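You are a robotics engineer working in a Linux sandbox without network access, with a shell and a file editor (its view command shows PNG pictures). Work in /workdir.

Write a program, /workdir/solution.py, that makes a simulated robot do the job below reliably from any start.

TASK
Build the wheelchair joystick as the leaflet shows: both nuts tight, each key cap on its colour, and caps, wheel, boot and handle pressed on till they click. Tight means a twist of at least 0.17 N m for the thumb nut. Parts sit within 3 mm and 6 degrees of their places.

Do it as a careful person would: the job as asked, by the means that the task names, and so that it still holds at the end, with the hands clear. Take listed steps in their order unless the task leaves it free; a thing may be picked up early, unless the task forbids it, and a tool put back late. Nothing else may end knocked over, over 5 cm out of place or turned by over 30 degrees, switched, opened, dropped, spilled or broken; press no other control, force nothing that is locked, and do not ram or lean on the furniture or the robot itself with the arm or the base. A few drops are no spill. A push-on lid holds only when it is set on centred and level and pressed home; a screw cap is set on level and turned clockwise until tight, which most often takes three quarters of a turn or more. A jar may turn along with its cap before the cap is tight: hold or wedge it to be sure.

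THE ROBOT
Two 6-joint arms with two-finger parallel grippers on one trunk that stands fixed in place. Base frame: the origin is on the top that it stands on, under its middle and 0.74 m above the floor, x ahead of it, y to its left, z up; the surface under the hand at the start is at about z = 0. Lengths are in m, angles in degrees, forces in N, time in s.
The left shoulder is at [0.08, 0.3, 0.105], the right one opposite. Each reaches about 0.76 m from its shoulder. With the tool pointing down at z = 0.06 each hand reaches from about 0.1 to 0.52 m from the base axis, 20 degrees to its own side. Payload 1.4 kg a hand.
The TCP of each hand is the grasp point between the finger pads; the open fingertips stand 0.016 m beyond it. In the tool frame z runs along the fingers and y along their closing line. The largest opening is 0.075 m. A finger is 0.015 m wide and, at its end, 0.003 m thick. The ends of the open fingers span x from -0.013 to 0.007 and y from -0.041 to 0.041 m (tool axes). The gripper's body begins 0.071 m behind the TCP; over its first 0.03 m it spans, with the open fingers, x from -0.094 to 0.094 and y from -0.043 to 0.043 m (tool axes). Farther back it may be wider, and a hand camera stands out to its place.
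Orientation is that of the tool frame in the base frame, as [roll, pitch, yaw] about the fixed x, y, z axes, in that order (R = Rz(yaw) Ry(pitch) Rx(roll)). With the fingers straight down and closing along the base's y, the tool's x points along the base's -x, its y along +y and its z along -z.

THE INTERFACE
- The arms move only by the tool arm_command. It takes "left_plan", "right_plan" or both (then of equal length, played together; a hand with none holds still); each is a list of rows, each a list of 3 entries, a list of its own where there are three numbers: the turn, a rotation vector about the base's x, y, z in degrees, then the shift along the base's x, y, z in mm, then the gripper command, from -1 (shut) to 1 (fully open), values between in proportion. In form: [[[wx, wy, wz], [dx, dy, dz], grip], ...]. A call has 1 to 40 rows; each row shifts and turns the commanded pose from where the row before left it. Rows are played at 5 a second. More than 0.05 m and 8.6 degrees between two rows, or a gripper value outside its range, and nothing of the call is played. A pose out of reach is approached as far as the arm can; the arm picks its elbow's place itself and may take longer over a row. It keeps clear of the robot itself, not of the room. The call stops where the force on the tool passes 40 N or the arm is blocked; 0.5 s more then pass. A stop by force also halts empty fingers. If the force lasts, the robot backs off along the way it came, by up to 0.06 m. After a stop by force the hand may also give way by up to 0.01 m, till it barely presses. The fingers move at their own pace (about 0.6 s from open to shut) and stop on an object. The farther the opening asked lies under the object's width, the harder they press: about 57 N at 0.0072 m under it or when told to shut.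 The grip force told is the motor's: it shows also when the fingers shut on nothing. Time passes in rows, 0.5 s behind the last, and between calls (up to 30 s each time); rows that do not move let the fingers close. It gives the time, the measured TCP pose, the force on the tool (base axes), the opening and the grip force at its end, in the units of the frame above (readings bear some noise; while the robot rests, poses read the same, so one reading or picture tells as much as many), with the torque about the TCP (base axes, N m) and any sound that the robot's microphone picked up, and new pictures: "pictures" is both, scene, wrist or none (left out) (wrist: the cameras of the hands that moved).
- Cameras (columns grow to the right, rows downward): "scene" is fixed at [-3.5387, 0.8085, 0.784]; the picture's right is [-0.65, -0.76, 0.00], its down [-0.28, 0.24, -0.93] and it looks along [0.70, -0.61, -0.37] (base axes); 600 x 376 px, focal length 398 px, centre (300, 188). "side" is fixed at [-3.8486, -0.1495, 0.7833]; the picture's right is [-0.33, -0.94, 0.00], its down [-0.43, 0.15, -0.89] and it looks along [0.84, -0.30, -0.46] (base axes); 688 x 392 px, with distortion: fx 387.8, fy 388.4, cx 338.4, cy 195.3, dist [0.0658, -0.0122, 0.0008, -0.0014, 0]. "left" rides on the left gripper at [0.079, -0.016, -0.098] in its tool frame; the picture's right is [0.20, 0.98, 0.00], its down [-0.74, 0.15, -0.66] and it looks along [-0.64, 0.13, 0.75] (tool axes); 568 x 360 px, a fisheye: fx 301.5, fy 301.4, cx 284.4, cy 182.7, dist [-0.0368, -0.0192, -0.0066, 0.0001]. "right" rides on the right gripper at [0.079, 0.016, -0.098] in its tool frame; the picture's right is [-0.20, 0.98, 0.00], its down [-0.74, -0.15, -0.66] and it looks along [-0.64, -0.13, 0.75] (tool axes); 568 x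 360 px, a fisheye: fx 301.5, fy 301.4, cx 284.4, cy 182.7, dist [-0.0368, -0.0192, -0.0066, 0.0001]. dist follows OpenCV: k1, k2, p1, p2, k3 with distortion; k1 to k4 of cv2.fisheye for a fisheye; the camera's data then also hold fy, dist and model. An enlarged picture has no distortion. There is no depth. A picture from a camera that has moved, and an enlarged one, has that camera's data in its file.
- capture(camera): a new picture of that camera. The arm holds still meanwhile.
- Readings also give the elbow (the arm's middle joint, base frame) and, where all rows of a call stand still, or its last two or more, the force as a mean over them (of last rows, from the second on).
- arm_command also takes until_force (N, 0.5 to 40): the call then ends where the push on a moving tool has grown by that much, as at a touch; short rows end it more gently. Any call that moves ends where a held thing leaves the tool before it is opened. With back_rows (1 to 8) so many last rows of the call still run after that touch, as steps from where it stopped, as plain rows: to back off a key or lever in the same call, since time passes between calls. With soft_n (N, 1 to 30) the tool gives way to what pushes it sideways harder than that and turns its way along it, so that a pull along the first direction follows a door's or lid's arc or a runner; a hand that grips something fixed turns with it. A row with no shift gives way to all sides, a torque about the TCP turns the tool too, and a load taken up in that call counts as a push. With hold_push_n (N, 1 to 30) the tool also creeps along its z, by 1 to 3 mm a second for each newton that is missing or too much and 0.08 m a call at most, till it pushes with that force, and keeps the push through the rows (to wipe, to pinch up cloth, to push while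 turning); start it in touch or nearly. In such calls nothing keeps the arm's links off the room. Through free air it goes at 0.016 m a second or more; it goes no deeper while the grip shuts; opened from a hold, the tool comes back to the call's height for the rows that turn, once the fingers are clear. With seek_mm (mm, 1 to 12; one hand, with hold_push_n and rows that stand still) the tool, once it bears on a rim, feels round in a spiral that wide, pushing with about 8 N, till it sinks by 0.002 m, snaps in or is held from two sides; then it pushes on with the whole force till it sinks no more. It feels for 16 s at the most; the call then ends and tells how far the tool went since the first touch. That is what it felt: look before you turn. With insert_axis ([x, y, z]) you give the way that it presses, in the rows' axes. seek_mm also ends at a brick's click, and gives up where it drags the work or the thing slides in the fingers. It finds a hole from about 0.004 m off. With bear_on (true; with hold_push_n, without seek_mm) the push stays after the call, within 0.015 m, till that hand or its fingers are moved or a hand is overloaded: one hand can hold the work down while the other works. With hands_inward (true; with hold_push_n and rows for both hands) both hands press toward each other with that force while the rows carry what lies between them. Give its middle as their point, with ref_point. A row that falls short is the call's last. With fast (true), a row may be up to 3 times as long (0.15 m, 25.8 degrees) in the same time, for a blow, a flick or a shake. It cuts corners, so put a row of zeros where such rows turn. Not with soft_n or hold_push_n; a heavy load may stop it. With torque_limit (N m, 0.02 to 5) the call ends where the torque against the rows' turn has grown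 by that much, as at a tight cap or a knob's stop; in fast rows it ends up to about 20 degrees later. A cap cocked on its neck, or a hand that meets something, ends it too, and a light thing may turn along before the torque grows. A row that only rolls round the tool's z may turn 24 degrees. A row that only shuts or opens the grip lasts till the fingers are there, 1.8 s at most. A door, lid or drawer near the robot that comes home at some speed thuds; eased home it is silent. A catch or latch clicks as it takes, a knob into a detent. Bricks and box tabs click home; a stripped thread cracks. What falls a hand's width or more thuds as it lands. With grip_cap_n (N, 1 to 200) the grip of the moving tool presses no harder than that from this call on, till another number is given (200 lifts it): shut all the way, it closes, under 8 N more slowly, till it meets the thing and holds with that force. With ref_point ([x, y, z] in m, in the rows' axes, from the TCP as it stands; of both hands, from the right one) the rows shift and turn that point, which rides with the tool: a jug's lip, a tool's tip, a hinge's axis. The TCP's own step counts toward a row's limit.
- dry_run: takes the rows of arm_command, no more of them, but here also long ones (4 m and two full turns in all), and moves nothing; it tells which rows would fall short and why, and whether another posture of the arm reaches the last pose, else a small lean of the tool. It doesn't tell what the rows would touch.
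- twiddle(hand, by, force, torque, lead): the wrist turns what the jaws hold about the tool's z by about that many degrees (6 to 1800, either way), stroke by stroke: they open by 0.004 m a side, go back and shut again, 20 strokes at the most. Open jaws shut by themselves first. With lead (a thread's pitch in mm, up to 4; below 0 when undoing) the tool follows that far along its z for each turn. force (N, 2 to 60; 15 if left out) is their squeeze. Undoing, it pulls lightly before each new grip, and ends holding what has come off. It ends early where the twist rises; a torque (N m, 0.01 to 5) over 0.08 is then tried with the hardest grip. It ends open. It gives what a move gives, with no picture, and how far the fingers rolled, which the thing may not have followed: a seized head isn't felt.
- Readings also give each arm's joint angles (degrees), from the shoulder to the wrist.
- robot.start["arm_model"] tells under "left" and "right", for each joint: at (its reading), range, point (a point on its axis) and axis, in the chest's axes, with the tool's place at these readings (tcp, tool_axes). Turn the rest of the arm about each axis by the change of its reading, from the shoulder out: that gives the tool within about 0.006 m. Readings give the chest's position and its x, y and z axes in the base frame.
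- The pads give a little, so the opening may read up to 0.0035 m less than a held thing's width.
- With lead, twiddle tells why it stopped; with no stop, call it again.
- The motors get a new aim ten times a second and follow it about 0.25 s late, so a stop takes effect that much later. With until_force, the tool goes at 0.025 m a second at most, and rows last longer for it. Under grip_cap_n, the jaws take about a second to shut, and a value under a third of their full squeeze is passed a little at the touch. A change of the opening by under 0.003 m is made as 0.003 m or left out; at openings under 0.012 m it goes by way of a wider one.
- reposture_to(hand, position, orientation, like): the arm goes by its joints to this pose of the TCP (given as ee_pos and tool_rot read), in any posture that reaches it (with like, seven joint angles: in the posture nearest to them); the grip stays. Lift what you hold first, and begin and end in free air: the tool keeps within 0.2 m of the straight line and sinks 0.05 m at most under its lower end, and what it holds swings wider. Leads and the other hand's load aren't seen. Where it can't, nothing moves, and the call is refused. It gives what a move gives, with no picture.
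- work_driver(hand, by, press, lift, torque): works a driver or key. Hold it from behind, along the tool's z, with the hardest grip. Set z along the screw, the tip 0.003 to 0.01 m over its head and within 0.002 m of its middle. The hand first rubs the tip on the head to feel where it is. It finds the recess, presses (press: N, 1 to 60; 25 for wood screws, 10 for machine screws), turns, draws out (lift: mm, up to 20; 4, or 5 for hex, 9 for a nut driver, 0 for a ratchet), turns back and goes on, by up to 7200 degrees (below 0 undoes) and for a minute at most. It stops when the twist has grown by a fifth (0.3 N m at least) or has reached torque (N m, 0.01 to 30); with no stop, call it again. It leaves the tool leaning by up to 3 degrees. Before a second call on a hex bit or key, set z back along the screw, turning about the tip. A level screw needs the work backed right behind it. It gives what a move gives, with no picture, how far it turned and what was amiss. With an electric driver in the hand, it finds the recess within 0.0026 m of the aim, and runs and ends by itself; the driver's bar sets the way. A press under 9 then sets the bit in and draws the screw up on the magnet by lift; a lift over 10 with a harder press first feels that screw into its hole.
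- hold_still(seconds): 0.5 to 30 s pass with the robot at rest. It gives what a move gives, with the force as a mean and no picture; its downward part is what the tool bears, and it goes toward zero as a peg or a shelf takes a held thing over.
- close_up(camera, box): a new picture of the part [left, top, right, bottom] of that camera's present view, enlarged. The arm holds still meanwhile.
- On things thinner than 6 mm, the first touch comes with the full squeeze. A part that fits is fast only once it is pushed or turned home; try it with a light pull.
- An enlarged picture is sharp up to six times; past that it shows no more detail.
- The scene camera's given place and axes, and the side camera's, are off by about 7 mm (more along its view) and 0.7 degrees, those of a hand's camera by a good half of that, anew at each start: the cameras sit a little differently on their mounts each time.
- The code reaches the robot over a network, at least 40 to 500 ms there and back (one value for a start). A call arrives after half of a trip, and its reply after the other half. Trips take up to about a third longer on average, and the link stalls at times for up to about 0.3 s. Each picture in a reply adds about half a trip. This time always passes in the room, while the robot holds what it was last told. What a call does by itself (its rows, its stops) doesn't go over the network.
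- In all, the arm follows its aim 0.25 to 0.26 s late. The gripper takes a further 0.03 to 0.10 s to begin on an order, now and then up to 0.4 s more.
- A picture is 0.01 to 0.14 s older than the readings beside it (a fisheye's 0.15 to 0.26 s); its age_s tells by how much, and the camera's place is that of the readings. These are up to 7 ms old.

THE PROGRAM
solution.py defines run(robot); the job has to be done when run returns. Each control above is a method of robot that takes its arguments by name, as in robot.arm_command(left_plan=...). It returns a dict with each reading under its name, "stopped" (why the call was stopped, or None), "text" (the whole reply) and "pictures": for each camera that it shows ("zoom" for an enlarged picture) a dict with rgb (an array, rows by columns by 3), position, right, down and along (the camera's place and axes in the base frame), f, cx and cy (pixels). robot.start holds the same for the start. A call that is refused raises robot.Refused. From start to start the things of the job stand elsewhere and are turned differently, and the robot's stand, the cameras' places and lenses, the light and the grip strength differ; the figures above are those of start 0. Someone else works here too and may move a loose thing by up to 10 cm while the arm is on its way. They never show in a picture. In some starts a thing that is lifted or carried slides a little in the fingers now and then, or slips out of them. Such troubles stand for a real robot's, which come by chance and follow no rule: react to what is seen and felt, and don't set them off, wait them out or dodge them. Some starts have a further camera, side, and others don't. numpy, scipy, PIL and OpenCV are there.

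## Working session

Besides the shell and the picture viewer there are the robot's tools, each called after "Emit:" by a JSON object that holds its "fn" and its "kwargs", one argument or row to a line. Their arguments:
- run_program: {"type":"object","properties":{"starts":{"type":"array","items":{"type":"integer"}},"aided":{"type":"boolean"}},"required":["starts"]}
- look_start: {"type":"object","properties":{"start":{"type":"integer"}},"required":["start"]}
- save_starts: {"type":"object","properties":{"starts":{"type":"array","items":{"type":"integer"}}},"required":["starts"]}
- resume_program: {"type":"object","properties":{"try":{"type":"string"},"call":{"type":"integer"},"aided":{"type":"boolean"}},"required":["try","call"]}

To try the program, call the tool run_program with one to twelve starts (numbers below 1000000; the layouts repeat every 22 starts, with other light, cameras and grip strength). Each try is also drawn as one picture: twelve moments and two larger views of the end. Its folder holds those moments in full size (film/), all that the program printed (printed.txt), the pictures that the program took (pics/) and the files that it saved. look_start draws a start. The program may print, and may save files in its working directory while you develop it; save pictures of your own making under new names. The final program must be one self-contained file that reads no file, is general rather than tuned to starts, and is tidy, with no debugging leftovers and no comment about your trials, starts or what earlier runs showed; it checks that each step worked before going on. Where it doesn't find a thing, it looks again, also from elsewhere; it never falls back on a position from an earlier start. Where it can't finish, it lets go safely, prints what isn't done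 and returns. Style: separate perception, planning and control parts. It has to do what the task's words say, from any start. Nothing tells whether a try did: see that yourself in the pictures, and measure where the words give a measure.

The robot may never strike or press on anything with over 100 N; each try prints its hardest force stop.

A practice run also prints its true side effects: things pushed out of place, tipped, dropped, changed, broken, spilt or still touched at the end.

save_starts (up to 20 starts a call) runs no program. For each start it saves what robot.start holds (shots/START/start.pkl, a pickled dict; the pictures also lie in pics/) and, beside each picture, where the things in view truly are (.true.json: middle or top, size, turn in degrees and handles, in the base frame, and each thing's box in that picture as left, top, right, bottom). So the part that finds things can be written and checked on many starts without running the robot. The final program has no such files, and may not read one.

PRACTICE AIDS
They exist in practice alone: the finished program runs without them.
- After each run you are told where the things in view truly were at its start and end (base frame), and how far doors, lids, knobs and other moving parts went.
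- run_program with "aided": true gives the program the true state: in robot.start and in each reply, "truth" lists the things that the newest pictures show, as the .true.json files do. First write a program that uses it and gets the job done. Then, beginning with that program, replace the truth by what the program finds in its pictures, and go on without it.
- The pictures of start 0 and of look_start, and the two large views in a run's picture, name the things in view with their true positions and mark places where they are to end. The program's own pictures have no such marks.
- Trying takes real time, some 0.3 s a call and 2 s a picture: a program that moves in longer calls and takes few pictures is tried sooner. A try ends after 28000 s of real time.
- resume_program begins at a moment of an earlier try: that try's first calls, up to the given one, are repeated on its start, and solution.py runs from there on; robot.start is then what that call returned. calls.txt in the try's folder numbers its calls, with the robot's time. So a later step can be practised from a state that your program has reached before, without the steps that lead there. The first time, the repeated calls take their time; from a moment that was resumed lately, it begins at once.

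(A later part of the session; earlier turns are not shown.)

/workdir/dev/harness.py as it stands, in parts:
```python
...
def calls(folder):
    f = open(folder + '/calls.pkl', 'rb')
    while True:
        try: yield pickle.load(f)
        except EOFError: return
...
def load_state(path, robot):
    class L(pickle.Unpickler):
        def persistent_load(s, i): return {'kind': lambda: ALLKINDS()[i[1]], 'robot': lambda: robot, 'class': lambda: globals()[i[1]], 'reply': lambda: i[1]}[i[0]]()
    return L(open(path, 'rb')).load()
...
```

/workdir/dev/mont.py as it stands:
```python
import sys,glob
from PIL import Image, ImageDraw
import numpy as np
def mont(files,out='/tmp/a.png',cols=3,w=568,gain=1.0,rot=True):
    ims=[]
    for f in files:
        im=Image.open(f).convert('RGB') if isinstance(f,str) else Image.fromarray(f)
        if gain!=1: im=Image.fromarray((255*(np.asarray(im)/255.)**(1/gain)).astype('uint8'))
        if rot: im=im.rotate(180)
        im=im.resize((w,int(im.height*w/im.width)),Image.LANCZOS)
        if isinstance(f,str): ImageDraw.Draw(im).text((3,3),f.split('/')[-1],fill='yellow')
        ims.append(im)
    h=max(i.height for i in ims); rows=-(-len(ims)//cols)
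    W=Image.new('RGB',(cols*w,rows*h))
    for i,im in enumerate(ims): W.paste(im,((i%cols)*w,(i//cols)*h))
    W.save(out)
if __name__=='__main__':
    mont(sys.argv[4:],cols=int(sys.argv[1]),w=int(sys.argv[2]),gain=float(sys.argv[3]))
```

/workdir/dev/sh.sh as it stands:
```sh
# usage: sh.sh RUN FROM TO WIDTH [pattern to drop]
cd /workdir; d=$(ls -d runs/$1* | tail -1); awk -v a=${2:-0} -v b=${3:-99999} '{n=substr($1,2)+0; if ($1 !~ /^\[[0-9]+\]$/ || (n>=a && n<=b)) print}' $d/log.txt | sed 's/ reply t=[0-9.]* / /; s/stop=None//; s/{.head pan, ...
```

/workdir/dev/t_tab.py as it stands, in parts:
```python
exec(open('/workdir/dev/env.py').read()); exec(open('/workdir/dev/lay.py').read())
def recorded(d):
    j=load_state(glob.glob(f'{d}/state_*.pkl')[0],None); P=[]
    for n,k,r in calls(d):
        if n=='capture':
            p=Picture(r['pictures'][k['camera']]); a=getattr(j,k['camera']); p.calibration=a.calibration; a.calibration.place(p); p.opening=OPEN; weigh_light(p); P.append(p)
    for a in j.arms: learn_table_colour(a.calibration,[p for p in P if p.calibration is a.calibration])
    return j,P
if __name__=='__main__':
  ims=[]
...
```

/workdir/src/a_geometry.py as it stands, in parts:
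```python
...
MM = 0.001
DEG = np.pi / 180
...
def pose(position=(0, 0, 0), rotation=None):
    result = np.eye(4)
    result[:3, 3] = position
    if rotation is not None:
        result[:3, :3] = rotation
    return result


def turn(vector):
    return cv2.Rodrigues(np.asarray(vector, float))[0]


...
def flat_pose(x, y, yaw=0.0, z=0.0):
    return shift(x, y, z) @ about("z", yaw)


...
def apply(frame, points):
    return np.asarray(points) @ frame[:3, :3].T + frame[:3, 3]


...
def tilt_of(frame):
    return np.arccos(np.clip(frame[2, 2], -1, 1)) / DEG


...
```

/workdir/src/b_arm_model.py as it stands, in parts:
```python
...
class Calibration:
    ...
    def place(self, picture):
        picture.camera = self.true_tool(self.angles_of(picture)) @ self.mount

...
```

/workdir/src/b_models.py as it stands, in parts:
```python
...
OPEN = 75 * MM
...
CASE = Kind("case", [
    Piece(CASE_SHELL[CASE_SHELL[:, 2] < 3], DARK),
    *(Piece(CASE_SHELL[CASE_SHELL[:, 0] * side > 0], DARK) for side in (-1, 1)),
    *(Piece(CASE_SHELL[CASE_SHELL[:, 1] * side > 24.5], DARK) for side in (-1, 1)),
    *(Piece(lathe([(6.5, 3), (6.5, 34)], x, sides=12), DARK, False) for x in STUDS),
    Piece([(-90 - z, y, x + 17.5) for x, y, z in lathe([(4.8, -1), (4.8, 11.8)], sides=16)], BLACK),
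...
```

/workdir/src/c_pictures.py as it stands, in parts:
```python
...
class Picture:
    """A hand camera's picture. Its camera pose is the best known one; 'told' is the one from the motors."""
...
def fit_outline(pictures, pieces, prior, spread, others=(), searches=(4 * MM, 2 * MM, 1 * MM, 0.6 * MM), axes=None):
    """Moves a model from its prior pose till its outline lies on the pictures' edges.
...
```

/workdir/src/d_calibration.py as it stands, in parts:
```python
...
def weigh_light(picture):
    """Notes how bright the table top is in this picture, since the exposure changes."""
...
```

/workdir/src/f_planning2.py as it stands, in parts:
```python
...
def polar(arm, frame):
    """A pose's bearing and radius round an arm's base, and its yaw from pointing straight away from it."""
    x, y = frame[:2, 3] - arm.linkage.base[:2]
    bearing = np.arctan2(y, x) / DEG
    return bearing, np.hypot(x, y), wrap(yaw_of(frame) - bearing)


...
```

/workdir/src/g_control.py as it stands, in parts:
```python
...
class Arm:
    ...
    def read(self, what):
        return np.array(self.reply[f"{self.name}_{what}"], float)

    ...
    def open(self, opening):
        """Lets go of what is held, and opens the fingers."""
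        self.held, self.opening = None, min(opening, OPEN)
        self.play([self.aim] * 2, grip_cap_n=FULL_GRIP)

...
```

Emit:
{"fn": "run_program", "kwargs": {
  "starts": [3,4,12,6,0,1,15,9],
  "aided": true
}}

```text
start 3: the program ran to its end; ended at 359 s after 136 calls; force stops 0; side effects: none; picture: runs/030_start3/film.png
truly, at the start (base frame, m): joystick case middle [0.171, -0.207, 0.028], turned -89.0 degrees; stick unit middle [0.354, -0.334, 0.043], turned -40.0 degrees; circuit board middle [0.28, -0.164, 0.01], turned 127.0 degrees; joystick cover middle [0.37, 0.092, 0.01], turned -101.0 degrees; thumb nut middle [0.312, -0.075, 0.007], turned -149.0 degrees; thumb nut middle [0.377, -0.391, 0.007], turned -2.0 degrees; key cap middle [0.379, -0.24, 0.006], turned 95.0 degrees; key cap middle [0.256, -0.259, 0.006], turned -75.0 degrees; speed wheel middle [0.355, -0.134, 0.008], turned 124.0 degrees; rubber boot middle [0.391, -0.072, 0.013], turned -137.0 degrees; joystick leaflet middle [0.563, -0.101, 0.133], turned -90.0 degrees; calculator middle [0.64, 0.3, 0.01], turned -98.0 degrees; ruler middle [0.66, -0.57, 0.002], turned -82.0 degrees; target ball middle [0.233, 0.692, 0.035], turned -90.0 degrees
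truly, at the end (base frame, m): joystick case middle [0.171, -0.207, 0.028], turned -89.0 degrees; stick unit middle [0.354, -0.334, 0.043], turned -40.0 degrees; circuit board middle [0.28, -0.164, 0.01], turned 127.0 degrees; joystick cover middle [0.37, 0.092, 0.01], turned -101.0 degrees; thumb nut middle [0.312, -0.075, 0.007], turned -149.0 degrees; thumb nut middle [0.377, -0.391, 0.007], turned -2.0 degrees; key cap middle [0.379, -0.24, 0.006], turned 95.0 degrees; key cap middle [0.256, -0.259, 0.006], turned -75.0 degrees; key cap middle [0.155, -0.384, 0.006], turned -8.0 degrees; speed wheel middle [0.355, -0.134, 0.008], turned 124.0 degrees; rubber boot middle [0.391, -0.072, 0.013], turned -137.0 degrees; stick handle middle [0.124, -0.461, 0.014], turned -95.0 degrees; target ball middle [0.233, 0.692, 0.035], turned -90.0 degrees; target ball middle [0.157, 0.736, 0.035], turned -90.0 degrees; target ball middle [0.233, 0.78, 0.035], turned -90.0 degrees; ball holder middle [0.195, 0.78, 0.006], turned -90.0 degrees
calls 136 clock 294.3 cpu 80

start 4: the program ran to its end; ended at 307 s after 128 calls; force stops 0; side effects: none; picture: runs/030_start4/film.png
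truly, at the start (base frame, m): joystick case middle [0.258, -0.181, 0.028], turned 91.0 degrees; stick unit middle [0.178, -0.142, 0.043], turned -56.0 degrees; circuit board middle [0.279, -0.02, 0.01], turned 92.0 degrees; joystick cover middle [0.401, 0.015, 0.01], turned 116.0 degrees; thumb nut middle [0.246, -0.617, 0.007], turned -23.0 degrees; thumb nut middle [0.409, -0.207, 0.007], turned -67.0 degrees; key cap middle [0.442, -0.432, 0.006], turned -169.0 degrees; key cap middle [0.341, -0.216, 0.006], turned 44.0 degrees; key cap middle [0.214, -0.479, 0.006], turned -132.0 degrees; speed wheel middle [0.427, -0.387, 0.008], turned -72.0 degrees; rubber boot middle [0.369, -0.297, 0.013], turned 28.0 degrees; stick handle middle [0.135, -0.403, 0.014], turned 13.0 degrees; joystick leaflet middle [0.584, -0.163, 0.133], turned -88.0 degrees; calculator middle [0.64, 0.2, 0.01], turned -98.0 degrees; target ball middle [0.233, 0.592, 0.035], turned -90.0 degrees; cone holder middle [0.355, 0.69, 0.011], turned -90.0 degrees
truly, at the end (base frame, m): joystick case middle [0.258, -0.181, 0.028], turned 91.0 degrees; stick unit middle [0.178, -0.142, 0.043], turned -56.0 degrees; circuit board middle [0.279, -0.02, 0.01], turned 92.0 degrees; joystick cover middle [0.401, 0.015, 0.01], turned 116.0 degrees; thumb nut middle [0.246, -0.617, 0.007], turned -23.0 degrees; thumb nut middle [0.409, -0.207, 0.007], turned -67.0 degrees; key cap middle [0.442, -0.432, 0.006], turned -169.0 degrees; key cap middle [0.341, -0.216, 0.006], turned 44.0 degrees; key cap middle [0.214, -0.479, 0.006], turned -132.0 degrees; speed wheel middle [0.427, -0.387, 0.008], turned -72.0 degrees; rubber boot middle [0.369, -0.297, 0.013], turned 28.0 degrees; stick handle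 middle [0.135, -0.403, 0.014], turned 13.0 degrees; target ball middle [0.233, 0.592, 0.035], turned -90.0 degrees; target ball middle [0.157, 0.636, 0.035], turned -90.0 degrees; joystick leaflet middle [0.584, -0.163, 0.133], turned -88.0 degrees; ball holder middle [0.195, 0.68, 0.006], turned -90.0 degrees
calls 128 clock 248.1 cpu 78

start 12: the program ran to its end; ended at 315 s after 124 calls; force stops 0; side effects: none; picture: runs/030_start12/film.png
truly, at the start (base frame, m): joystick case middle [0.128, 0.15, 0.028], turned 7.0 degrees; stick unit middle [0.151, 0.307, 0.043], turned -30.0 degrees; circuit board middle [0.307, 0.199, 0.01], turned 2.0 degrees; joystick cover middle [0.313, 0.408, 0.01], turned -27.0 degrees; thumb nut middle [0.316, 0.259, 0.007], turned 132.0 degrees; thumb nut middle [0.166, -0.059, 0.007], turned -116.0 degrees; key cap middle [0.267, 0.105, 0.006], turned 133.0 degrees; key cap middle [0.376, 0.272, 0.006], turned 165.0 degrees; key cap middle [0.318, -0.1, 0.006], turned -69.0 degrees; speed wheel middle [0.418, -0.113, 0.008], turned 35.0 degrees; rubber boot middle [0.419, 0.207, 0.013], turned 147.0 degrees; stick handle middle [0.245, -0.19, 0.014], turned -169.0 degrees; joystick leaflet middle [0.603, 0.16, 0.133], turned -79.0 degrees; ruler middle [0.66, -0.27, 0.002], turned -82.0 degrees; calculator middle [0.64, 0.6, 0.01], turned -98.0 degrees
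truly, at the end (base frame, m): joystick case middle [0.128, 0.15, 0.028], turned 7.0 degrees; stick unit middle [0.151, 0.307, 0.043], turned -30.0 degrees; circuit board middle [0.307, 0.199, 0.01], turned 2.0 degrees; joystick cover middle [0.313, 0.408, 0.01], turned -27.0 degrees; thumb nut middle [0.316, 0.259, 0.007], turned 132.0 degrees; thumb nut middle [0.166, -0.059, 0.007], turned -116.0 degrees; key cap middle [0.267, 0.105, 0.006], turned 133.0 degrees; key cap middle [0.376, 0.272, 0.006], turned 165.0 degrees; key cap middle [0.318, -0.1, 0.006], turned -69.0 degrees; speed wheel middle [0.418, -0.113, 0.008], turned 35.0 degrees; rubber boot middle [0.419, 0.207, 0.013], turned 147.0 degrees; stick handle middle [0.245, -0.19, 0.014], turned -169.0 degrees
calls 124 clock 255.5 cpu 70

start 6: the program ran to its end; ended at 334 s after 125 calls; force stops 0; side effects: none; picture: runs/030_start6/film.png
truly, at the start (base frame, m): joystick case middle [0.373, -0.135, 0.028], turned 44.0 degrees; stick unit middle [0.347, -0.048, 0.043], turned -36.0 degrees; joystick cover middle [0.152, 0.062, 0.01], turned -50.0 degrees; thumb nut middle [0.61, -0.164, 0.007], turned 178.0 degrees; thumb nut middle [0.528, -0.459, 0.007], turned -142.0 degrees; key cap middle [0.484, -0.318, 0.006], turned 90.0 degrees; key cap middle [0.26, -0.439, 0.006], turned 114.0 degrees; speed wheel middle [0.37, -0.368, 0.008], turned -106.0 degrees; rubber boot middle [0.261, -0.248, 0.013], turned 24.0 degrees; stick handle middle [0.441, -0.163, 0.014], turned 128.0 degrees; calculator middle [0.24, 0.382, 0.01], turned -53.0 degrees; joystick leaflet middle [0.486, 0.078, 0.133], turned -45.0 degrees
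truly, at the end (base frame, m): joystick case middle [0.373, -0.135, 0.028], turned 44.0 degrees; stick unit middle [0.347, -0.048, 0.043], turned -36.0 degrees; circuit board middle [0.098, -0.081, 0.01], turned -46.0 degrees; joystick cover middle [0.152, 0.062, 0.01], turned -50.0 degrees; thumb nut middle [0.61, -0.164, 0.007], turned 178.0 degrees; thumb nut middle [0.528, -0.459, 0.007], turned -142.0 degrees; key cap middle [0.484, -0.318, 0.006], turned 90.0 degrees; key cap middle [0.1, -0.168, 0.006], turned -91.0 degrees; key cap middle [0.26, -0.439, 0.006], turned 114.0 degrees; speed wheel middle [0.37, -0.368, 0.008], turned -106.0 degrees; rubber boot middle [0.261, -0.248, 0.013], turned 24.0 degrees; stick handle middle [0.441, -0.163, 0.014], turned 128.0 degrees; calculator middle [0.24, 0.382, 0.01], turned -53.0 degrees; joystick leaflet middle [0.486, 0.078, 0.133], turned -45.0 degrees
calls 125 clock 301.2 cpu 77

start 0: the program ran to its end; ended at 312 s after 137 calls; force stops 0; side effects: none; picture: runs/030_start0/film.png
truly, at the start (base frame, m): joystick case middle [0.325, -0.176, 0.028], turned -42.0 degrees; stick unit middle [0.326, 0.008, 0.043], turned -148.0 degrees; circuit board middle [0.197, -0.264, 0.01], turned -77.0 degrees; joystick cover middle [0.17, 0.143, 0.01], turned 47.0 degrees; thumb nut middle [0.382, -0.024, 0.007], turned 34.0 degrees; key cap middle [0.542, -0.228, 0.006], turned -103.0 degrees; key cap middle [0.278, -0.427, 0.006], turned 45.0 degrees; key cap middle [0.234, -0.186, 0.006], turned -28.0 degrees; speed wheel middle [0.341, -0.057, 0.008], turned -101.0 degrees; rubber boot middle [0.424, -0.304, 0.013], turned 68.0 degrees; stick handle middle [0.522, -0.163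, 0.014], turned -64.0 degrees; calculator middle [0.24, 0.382, 0.01], turned -53.0 degrees; joystick leaflet middle [0.555, 0.013, 0.133], turned -47.0 degrees
truly, at the end (base frame, m): joystick case middle [0.325, -0.176, 0.028], turned -42.0 degrees; circuit board middle [0.197, -0.264, 0.01], turned -77.0 degrees; joystick cover middle [0.17, 0.143, 0.01], turned 47.0 degrees; thumb nut middle [0.146, -0.341, 0.007], turned 114.0 degrees; thumb nut middle [0.382, -0.024, 0.007], turned 34.0 degrees; key cap middle [0.542, -0.228, 0.006], turned -103.0 degrees; key cap middle [0.278, -0.427, 0.006], turned 45.0 degrees; key cap middle [0.234, -0.186, 0.006], turned -28.0 degrees; speed wheel middle [0.341, -0.057, 0.008], turned -101.0 degrees; rubber boot middle [0.424, -0.304, 0.013], turned 68.0 degrees; stick handle middle [0.522, -0.163, 0.014], turned -64.0 degrees; calculator middle [0.24, 0.382, 0.01], turned -53.0 degrees
calls 137 clock 268.2 cpu 73

start 1: the program ran to its end; ended at 335 s after 139 calls; force stops 0; side effects: none; picture: runs/030_start1/film.png
truly, at the start (base frame, m): joystick case middle [0.259, -0.133, 0.028], turned 10.0 degrees; stick unit middle [0.327, -0.038, 0.043], turned 76.0 degrees; circuit board middle [0.121, 0.031, 0.01], turned 59.0 degrees; joystick cover middle [0.291, 0.203, 0.01], turned 178.0 degrees; thumb nut middle [0.264, 0.093, 0.007], turned 131.0 degrees; thumb nut middle [0.382, -0.442, 0.007], turned 5.0 degrees; key cap middle [0.437, -0.317, 0.006], turned -53.0 degrees; key cap middle [0.353, 0.04, 0.006], turned 94.0 degrees; speed wheel middle [0.409, -0.112, 0.008], turned 61.0 degrees; stick handle middle [0.393, -0.028, 0.014], turned -179.0 degrees; calculator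 middle [0.64, 0.4, 0.01], turned -98.0 degrees; joystick leaflet middle [0.599, 0.025, 0.133], turned -94.0 degrees; ruler middle [0.66, -0.47, 0.002], turned -82.0 degrees
truly, at the end (base frame, m): joystick case middle [0.259, -0.133, 0.028], turned 10.0 degrees; stick unit middle [0.327, -0.038, 0.043], turned 76.0 degrees; circuit board middle [0.121, 0.031, 0.01], turned 59.0 degrees; joystick cover middle [0.291, 0.203, 0.01], turned 178.0 degrees; thumb nut middle [0.264, 0.093, 0.007], turned 131.0 degrees; thumb nut middle [0.382, -0.442, 0.007], turned 5.0 degrees; key cap middle [0.437, -0.317, 0.006], turned -53.0 degrees; key cap middle [0.217, -0.011, 0.006], turned -45.0 degrees; speed wheel middle [0.409, -0.112, 0.008], turned 61.0 degrees; rubber boot middle [0.102, -0.156, 0.013], turned 143.0 degrees; stick handle middle [0.393, -0.028, 0.014], turned -179.0 degrees; target ball middle [0.233, 0.792, 0.035], turned -90.0 degrees
calls 139 clock 276.1 cpu 80

start 15: the program ran to its end; ended at 312 s after 140 calls; force stops 0; side effects: none; picture: runs/030_start15/film.png
truly, at the start (base frame, m): joystick case middle [0.233, -0.001, 0.028], turned 160.0 degrees; stick unit middle [0.262, -0.116, 0.043], turned 14.0 degrees; circuit board middle [0.115, 0.173, 0.01], turned -125.0 degrees; joystick cover middle [0.333, 0.341, 0.01], turned 83.0 degrees; thumb nut middle [0.239, -0.295, 0.007], turned -11.0 degrees; key cap middle [0.393, -0.05, 0.006], turned 144.0 degrees; key cap middle [0.248, 0.16, 0.006], turned 177.0 degrees; rubber boot middle [0.308, 0.14, 0.013], turned -127.0 degrees; stick handle middle [0.399, -0.197, 0.014], turned -167.0 degrees; joystick leaflet middle [0.552, 0.144, 0.133], turned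 -86.0 degrees; ruler middle [0.66, -0.37, 0.002], turned -82.0 degrees; calculator middle [0.64, 0.5, 0.01], turned -98.0 degrees
truly, at the end (base frame, m): joystick case middle [0.233, -0.001, 0.028], turned 160.0 degrees; stick unit middle [0.262, -0.116, 0.043], turned 14.0 degrees; circuit board middle [0.115, 0.173, 0.01], turned -125.0 degrees; joystick cover middle [0.333, 0.341, 0.01], turned 83.0 degrees; thumb nut middle [0.143, -0.128, 0.007], turned 39.0 degrees; thumb nut middle [0.239, -0.295, 0.007], turned -11.0 degrees; key cap middle [0.393, -0.05, 0.006], turned 144.0 degrees; key cap middle [0.212, -0.132, 0.006], turned -140.0 degrees; key cap middle [0.248, 0.16, 0.006], turned 177.0 degrees; speed wheel middle [0.078, -0.081, 0.008], turned 177.0 degrees; rubber boot middle [0.308, 0.14, 0.013], turned -127.0 degrees; stick handle middle [0.399, -0.197, 0.014], turned -167.0 degrees; joystick leaflet middle [0.552, 0.144, 0.133], turned -86.0 degrees
calls 140 clock 258.0 cpu 79

start 9: the program ran to its end; ended at 311 s after 135 calls; force stops 0; side effects: none; picture: runs/030_start9/film.png
truly, at the start (base frame, m): joystick case middle [0.356, -0.21, 0.028], turned -49.0 degrees; stick unit middle [0.121, 0.028, 0.043], turned -40.0 degrees; circuit board middle [0.358, -0.056, 0.01], turned -143.0 degrees; joystick cover middle [0.239, 0.023, 0.01], turned 123.0 degrees; thumb nut middle [0.23, -0.127, 0.007], turned -3.0 degrees; thumb nut middle [0.559, -0.333, 0.007], turned 116.0 degrees; key cap middle [0.245, -0.275, 0.006], turned 140.0 degrees; key cap middle [0.203, -0.288, 0.006], turned 67.0 degrees; speed wheel middle [0.421, -0.378, 0.008], turned -140.0 degrees; rubber boot middle [0.187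, -0.347, 0.013], turned 124.0 degrees; stick handle middle [0.495, -0.393, 0.014], turned -46.0 degrees; calculator middle [0.24, 0.382, 0.01], turned -53.0 degrees; joystick leaflet middle [0.542, 0.02, 0.133], turned -33.0 degrees
truly, at the end (base frame, m): joystick case middle [0.356, -0.21, 0.028], turned -49.0 degrees; stick unit middle [0.121, 0.028, 0.043], turned -40.0 degrees; circuit board middle [0.358, -0.056, 0.01], turned -143.0 degrees; joystick cover middle [0.239, 0.023, 0.01], turned 123.0 degrees; thumb nut middle [0.23, -0.127, 0.007], turned -3.0 degrees; thumb nut middle [0.559, -0.333, 0.007], turned 116.0 degrees; key cap middle [0.245, -0.275, 0.006], turned 140.0 degrees; key cap middle [0.203, -0.288, 0.006], turned 67.0 degrees; key cap middle [0.168, -0.202, 0.006], turned -19.0 degrees; speed wheel middle [0.421, -0.378, 0.008], turned -140.0 degrees; rubber boot middle [0.187, -0.347, 0.013], turned 124.0 degrees; stick handle middle [0.495, -0.393, 0.014], turned -46.0 degrees; calculator middle [0.24, 0.382, 0.01], turned -53.0 degrees
calls 135 clock 267.1 cpu 77
```

```bash
cd /workdir && cat > dev/t_sv.py <<'E'
exec(open('/workdir/dev/env.py').read())
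NAMES={'case':'joystick case','cover':'joystick cover','handle':'stick handle'}
def alltruth(d,upto=10**9):
    T={}
    for i,(n,k,r) in enumerate(calls(d)):
        if i>upto: break
        for t in r.get('truth',[]):
            l=T.setdefault(t['name'],[])
            if not any(np.linalg.norm(np.subtract(e['centre'],t['centre']))<0.01 for e in l): l.append(t)
    return T
def tname(k): n=k.upright.name; return 'key cap' if 'cap' in n else NAMES.get(n,n)
def compare(job,T):
    A=[];B=[];N=[]
    for t in job.world.things:
        if t.lost: print('   LOST',t.kind.name); continue
        p=t.pose[:2,3] if t.kind is not CASE else apply(t.pose,(-0.0059,0,0))[:2]
        e=min(T[tname(t.kind)],key=lambda e:np.linalg.norm(np.array(e['centre'][:2])-p)); A.append(p);B.append(e['centre'][:2]);N.append(t.kind.name)
    A,B=np.array(A),np.array(B); a,b=A-A.mean(0),B-B.mean(0); th=np.arctan2(np.sum(a[:,0]*b[:,1]-a[:,1]*b[:,0]),np.sum(a*b)); R=turn((0,0,th))[:2,:2]
    res=b-a@R.T; sc=np.sum(b*(a@R.T))/np.sum(a*a)
    return th/DEG,(B-A).mean(0)/MM,sc,np.linalg.norm(res,axis=1)/MM
if __name__=='__main__':
  for d in sorted(glob.glob(f'runs/{sys.argv[1]}_*')):
    f=sorted(glob.glob(d+'/state_*.pkl'),key=lambda f:int(f.split('_')[-1][:-4]))[0]; job=load_state(f,None)
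    print(d[9:],'th %.2f'%compare(job,T:=alltruth(d,int(f.split('_')[-1][:-4])))[0],'scale %.4f'%compare(job,T)[2],compare(job,T)[3].round(1))
    for a in job.arms:
        c=a.calibration
        print('   ',a.name[0],'off',c.values[:6]/DEG,'sag',((c.SAG+c.values[6:12])/DEG)[1:5],'foot',c.values[12:]/U)
E
python3 dev/t_sv.py 030
```

```text
start0 th 1.09 scale 1.0014 [0.5 4.6 1.1 1.1 1.  0.5 0.7 0.6 0.7 0.1 0.6 0.4]
    r off [-1.68  0.38 -0.53  2.77  1.66  1.39] sag [0.03 0.18 0.37 1.39] foot [-0.06 -0.92 -0.07  0.09 -1.48 -3.97]
    l off [-0.87 -0.06 -0.7   0.24 -1.45 -1.23] sag [0.07 0.13 0.5  1.75] foot [ 0.13 -1.14  0.07 -0.09  1.48 -4.13]
start1 th 1.04 scale 0.9990 [0.1 5.1 0.8 0.6 0.4 0.7 0.8 0.9 0.5 0.7 0.4 0.6]
    r off [-0.25  0.63 -0.23  2.32 -2.06 -1.23] sag [0.04 0.11 0.42 1.21] foot [ 0.03 -1.47 -0.01  0.04 -0.29 -3.87]
    l off [-0.55  0.3  -0.5   0.37 -1.8  -0.72] sag [0.05 0.09 0.39 1.18] foot [ 0.14 -1.07  0.01 -0.04  0.29 -3.92]
start12 th 1.84 scale 0.9985 [0.6 4.9 0.8 0.4 0.4 0.5 0.5 0.6 0.6 0.8 0.6 0.6]
    r off [-0.64  0.54 -0.16  3.59 -3.53 -0.7 ] sag [0.03 0.04 0.52 1.52] foot [-0.21 -1.16  0.08  0.06  1.75 -5.14]
    l off [-1.95  0.68 -1.04 -1.06  0.88  1.76] sag [0.04 0.19 0.44 1.51] foot [-0.22 -1.47 -0.09 -0.06 -1.75 -2.08]
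start15 th 0.18 scale 1.0011 [0.7 5.7 0.2 0.2 1.  0.4 0.8 0.6 0.4 0.7 0.9 0.9]
    r off [-0.31  0.18 -0.16  1.81  1.33  0.39] sag [0.04 0.13 0.47 1.26] foot [-0.08 -0.91 -0.13 -0.01 -2.91 -2.84]
    l off [ 0.03  0.02 -0.52  2.   -1.23 -3.66] sag [0.04 0.13 0.41 1.33] foot [ 0.28 -0.27  0.12  0.01  2.91 -2.03]
start3 th -0.82 scale 0.9971 [0.4 5.6 0.4 0.7 1.8 0.1 0.3 1.  0.4 1.7 0.2 0.7]
    r off [ 0.65  0.44 -1.13 -0.03  1.1   0.43] sag [0.03 0.14 0.3  1.05] foot [-0.06 -0.77 -0.08 -0.07 -1.79 -2.76]
    l off [ 1.49  0.55 -1.19  2.63 -2.14  2.02] sag [0.05 0.13 0.37 1.41] foot [ 0.07 -1.02  0.08  0.07  1.79 -3.59]
start4 th 1.26 scale 0.9996 [1.1 5.3 1.  0.7 0.5 0.4 0.6 0.9 0.3 0.5 0.5 0.6]
    r off [-1.19  0.66 -0.81  3.57 -1.18  1.39] sag [0.03 0.1  0.43 1.49] foot [-0.12 -1.03  0.07  0.1   1.56 -5.84]
    l off [-1.87  0.44 -1.35  0.51  1.93  2.31] sag [0.04 0.16 0.45 1.42] foot [-0.22 -1.13 -0.07 -0.1  -1.56 -3.07]
start6 th -0.05 scale 1.0016 [0.3 5.3 0.7 0.7 0.5 0.5 0.6 0.6 0.6 1.1 0.3 0.7]
    r off [-0.8   0.5  -0.62  1.23  3.05 -0.44] sag [0.03 0.16 0.39 1.14] foot [-0.09 -1.08  0.05  0.08  1.01 -2.94]
    l off [-1.04  0.34 -0.54  1.13  3.65  1.76] sag [0.06 0.14 0.57 1.4 ] foot [-0.03 -1.52 -0.04 -0.08 -1.01 -3.8 ]
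start9 th 0.07 scale 0.9975 [0.1 5.3 0.7 0.5 2.1 0.9 0.5 1.  0.5 0.8 0.6 0.5]
    r off [-0.18  0.48 -0.92  1.03 -0.39 -0.38] sag [0.05 0.11 0.39 1.32] foot [ 0.04 -1.04  0.14  0.01  3.31 -1.56]
    l off [-0.37  0.05 -0.01 -0.3   2.07  4.49] sag [0.07 0.16 0.42 1.35] foot [-0.26 -1.52 -0.14 -0.01 -3.31 -0.98]
```

```bash
cd /workdir && cat > /tmp/q.py <<'E'
exec(open('/workdir/dev/t_sv.py').read().split("if __name__")[0])
def lookz(old,new,which):
    job=load_state(glob.glob(new+'/state_*.pkl')[0],None); job0=load_state(sorted(glob.glob(old+'/state_*.pkl'),key=lambda f:int(f.split('_')[-1][:-4]))[0],None); last=None
    T=None
    for i,(n,k,r) in enumerate(calls(old)):
        if n=='arm_command': last=r
        for t in r.get('truth',[]):
            if t['name']=='joystick case': T=t
        if i in which:
            out=[]
            for j in (job0,job):
                arm=getattr(j,k['camera']); p=Picture(list(r['pictures'].values())[0]); p.calibration=arm.calibration; p.opening=OPEN; arm.calibration.place(p); weigh_light(p)
                th=-compare(j,alltruth(new))[0]; 
                best=max((fit_outline([p],CASE.pieces,flat_pose(T['centre'][0]+dx,T['centre'][1]+dy,T['yaw']+th),(1,1,3,6,6,6),p.riders,np.array([8,6,4,2,1,.6])*MM) for dx in (-.006,0,.006) for dy in (-.006,0,.006)),key=lambda f:f.length)
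                out.append(f"z {best.pose[2,3]/MM:5.1f} tilt {tilt_of(best.pose):.1f} sup {best.support:.2f}")
            print(i,k['camera'],np.round(polar(arm,p.tool)[:2],2),out)
lookz('runs/029_start3','runs/030_start3',[101,128,132,149,153,181,185,208,226,230])
lookz('runs/029_start12','runs/030_start12',[157,175])
E
python3 /tmp/q.py
```

```text
101 left [-76.48   0.46] ['z   6.7 tilt 0.8 sup 0.88', 'z   0.6 tilt 0.7 sup 0.88']
128 left [-60.02   0.25] ['z  -0.6 tilt 0.5 sup 0.90', 'z   0.4 tilt 0.6 sup 0.90']
132 left [-59.78   0.3 ] ['z   1.5 tilt 0.2 sup 0.97', 'z   0.6 tilt 0.3 sup 0.96']
149 left [-65.59   0.43] ['z  -3.9 tilt 1.5 sup 0.81', 'z  -7.1 tilt 1.5 sup 0.81']
153 left [-65.5    0.42] ['z   4.5 tilt 0.4 sup 0.83', 'z   0.6 tilt 0.5 sup 0.83']
181 left [-47.57   0.29] ['z  -8.8 tilt 1.1 sup 0.81', 'z  -7.9 tilt 1.2 sup 0.80']
185 left [-46.52   0.27] ['z   0.5 tilt 0.2 sup 0.90', 'z   0.6 tilt 0.3 sup 0.90']
208 left [-47.67   0.28] ['z   0.5 tilt 0.2 sup 0.86', 'z   0.4 tilt 0.3 sup 0.86']
226 left [-67.46   0.4 ] ['z   2.8 tilt 0.9 sup 0.87', 'z   0.5 tilt 0.9 sup 0.87']
230 left [-67.61   0.4 ] ['z   4.0 tilt 0.5 sup 0.81', 'z   0.5 tilt 0.7 sup 0.81']
   LOST stick unit
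157 left [-66.57   0.17] ['z  -0.6 tilt 0.2 sup 0.88', 'z   0.1 tilt 0.2 sup 0.88']
   LOST stick unit
175 left [-65.24   0.42] ['z  -1.0 tilt 2.3 sup 0.76', 'z  -2.1 tilt 2.3 sup 0.77']
```

```bash
cd /workdir && python3 dev/mont.py 3 568 1 runs/029_start3/ov_181_* runs/029_start3/ov_149_* runs/029_start3/ov_185_*  runs/029_start12/ov_175_* runs/029_start3/ov_306* runs/029_start3/ov_310*; sh dev/sh.sh 029_start3 173 186 160 "candidate|dry|left z"
```

```text
[173] TRUTH joystick case [254. 90. 51.] yaw -109.000 tilt 1 moved [20. 26. -33.]
[174] in hand case firm [-0.08 0.29 0.05 -0.04 -0.01 0.04] 0.857 slid [-0.07 0.29 0.05 -0. -0.02 0.01] 0.861
[175] TRUTH joystick case [255. 90. 34.] yaw -109.000 tilt 1 moved [1. 0. -17.]
[176] TRUTH joystick case [256. 89. 28.] yaw -109.000 tilt 0 moved [1. -1. -6.]
[176] miss [-0.04 -0.97 -1.29] 1.065
[177] miss [0.43 -0.24 -1.37] 0.496
[178] miss [0.23 -0.24 -1.18] 0.334
[181] look case [-0.21 -0.35 -0.28 0.55 8.64 -7.8 ] 0.824 0.600 347.255 z -7.804
[182] TAKE case [247.67 100.9 -7.8 ] left 0 0 75.000
[185] look case [0.15 0.39 0.27 2.34 -5.52 2.29] 0.475 0.052 250.273 z -5.517
[185] SETBACK the case is not where it was
 File "solution.py", line 2262, in run
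 job.persist(left[0]); job.done.append(left.pop(0).kind.name); rel(job)
 ~~~~~~~~~~~^^^^^^^^^
 File "solution.py", line 1952, in persist
 raise Setback(f"the {step.kind.name} could not be fitted")
<run_path>.Setback: the circuit board could not be fitted
```

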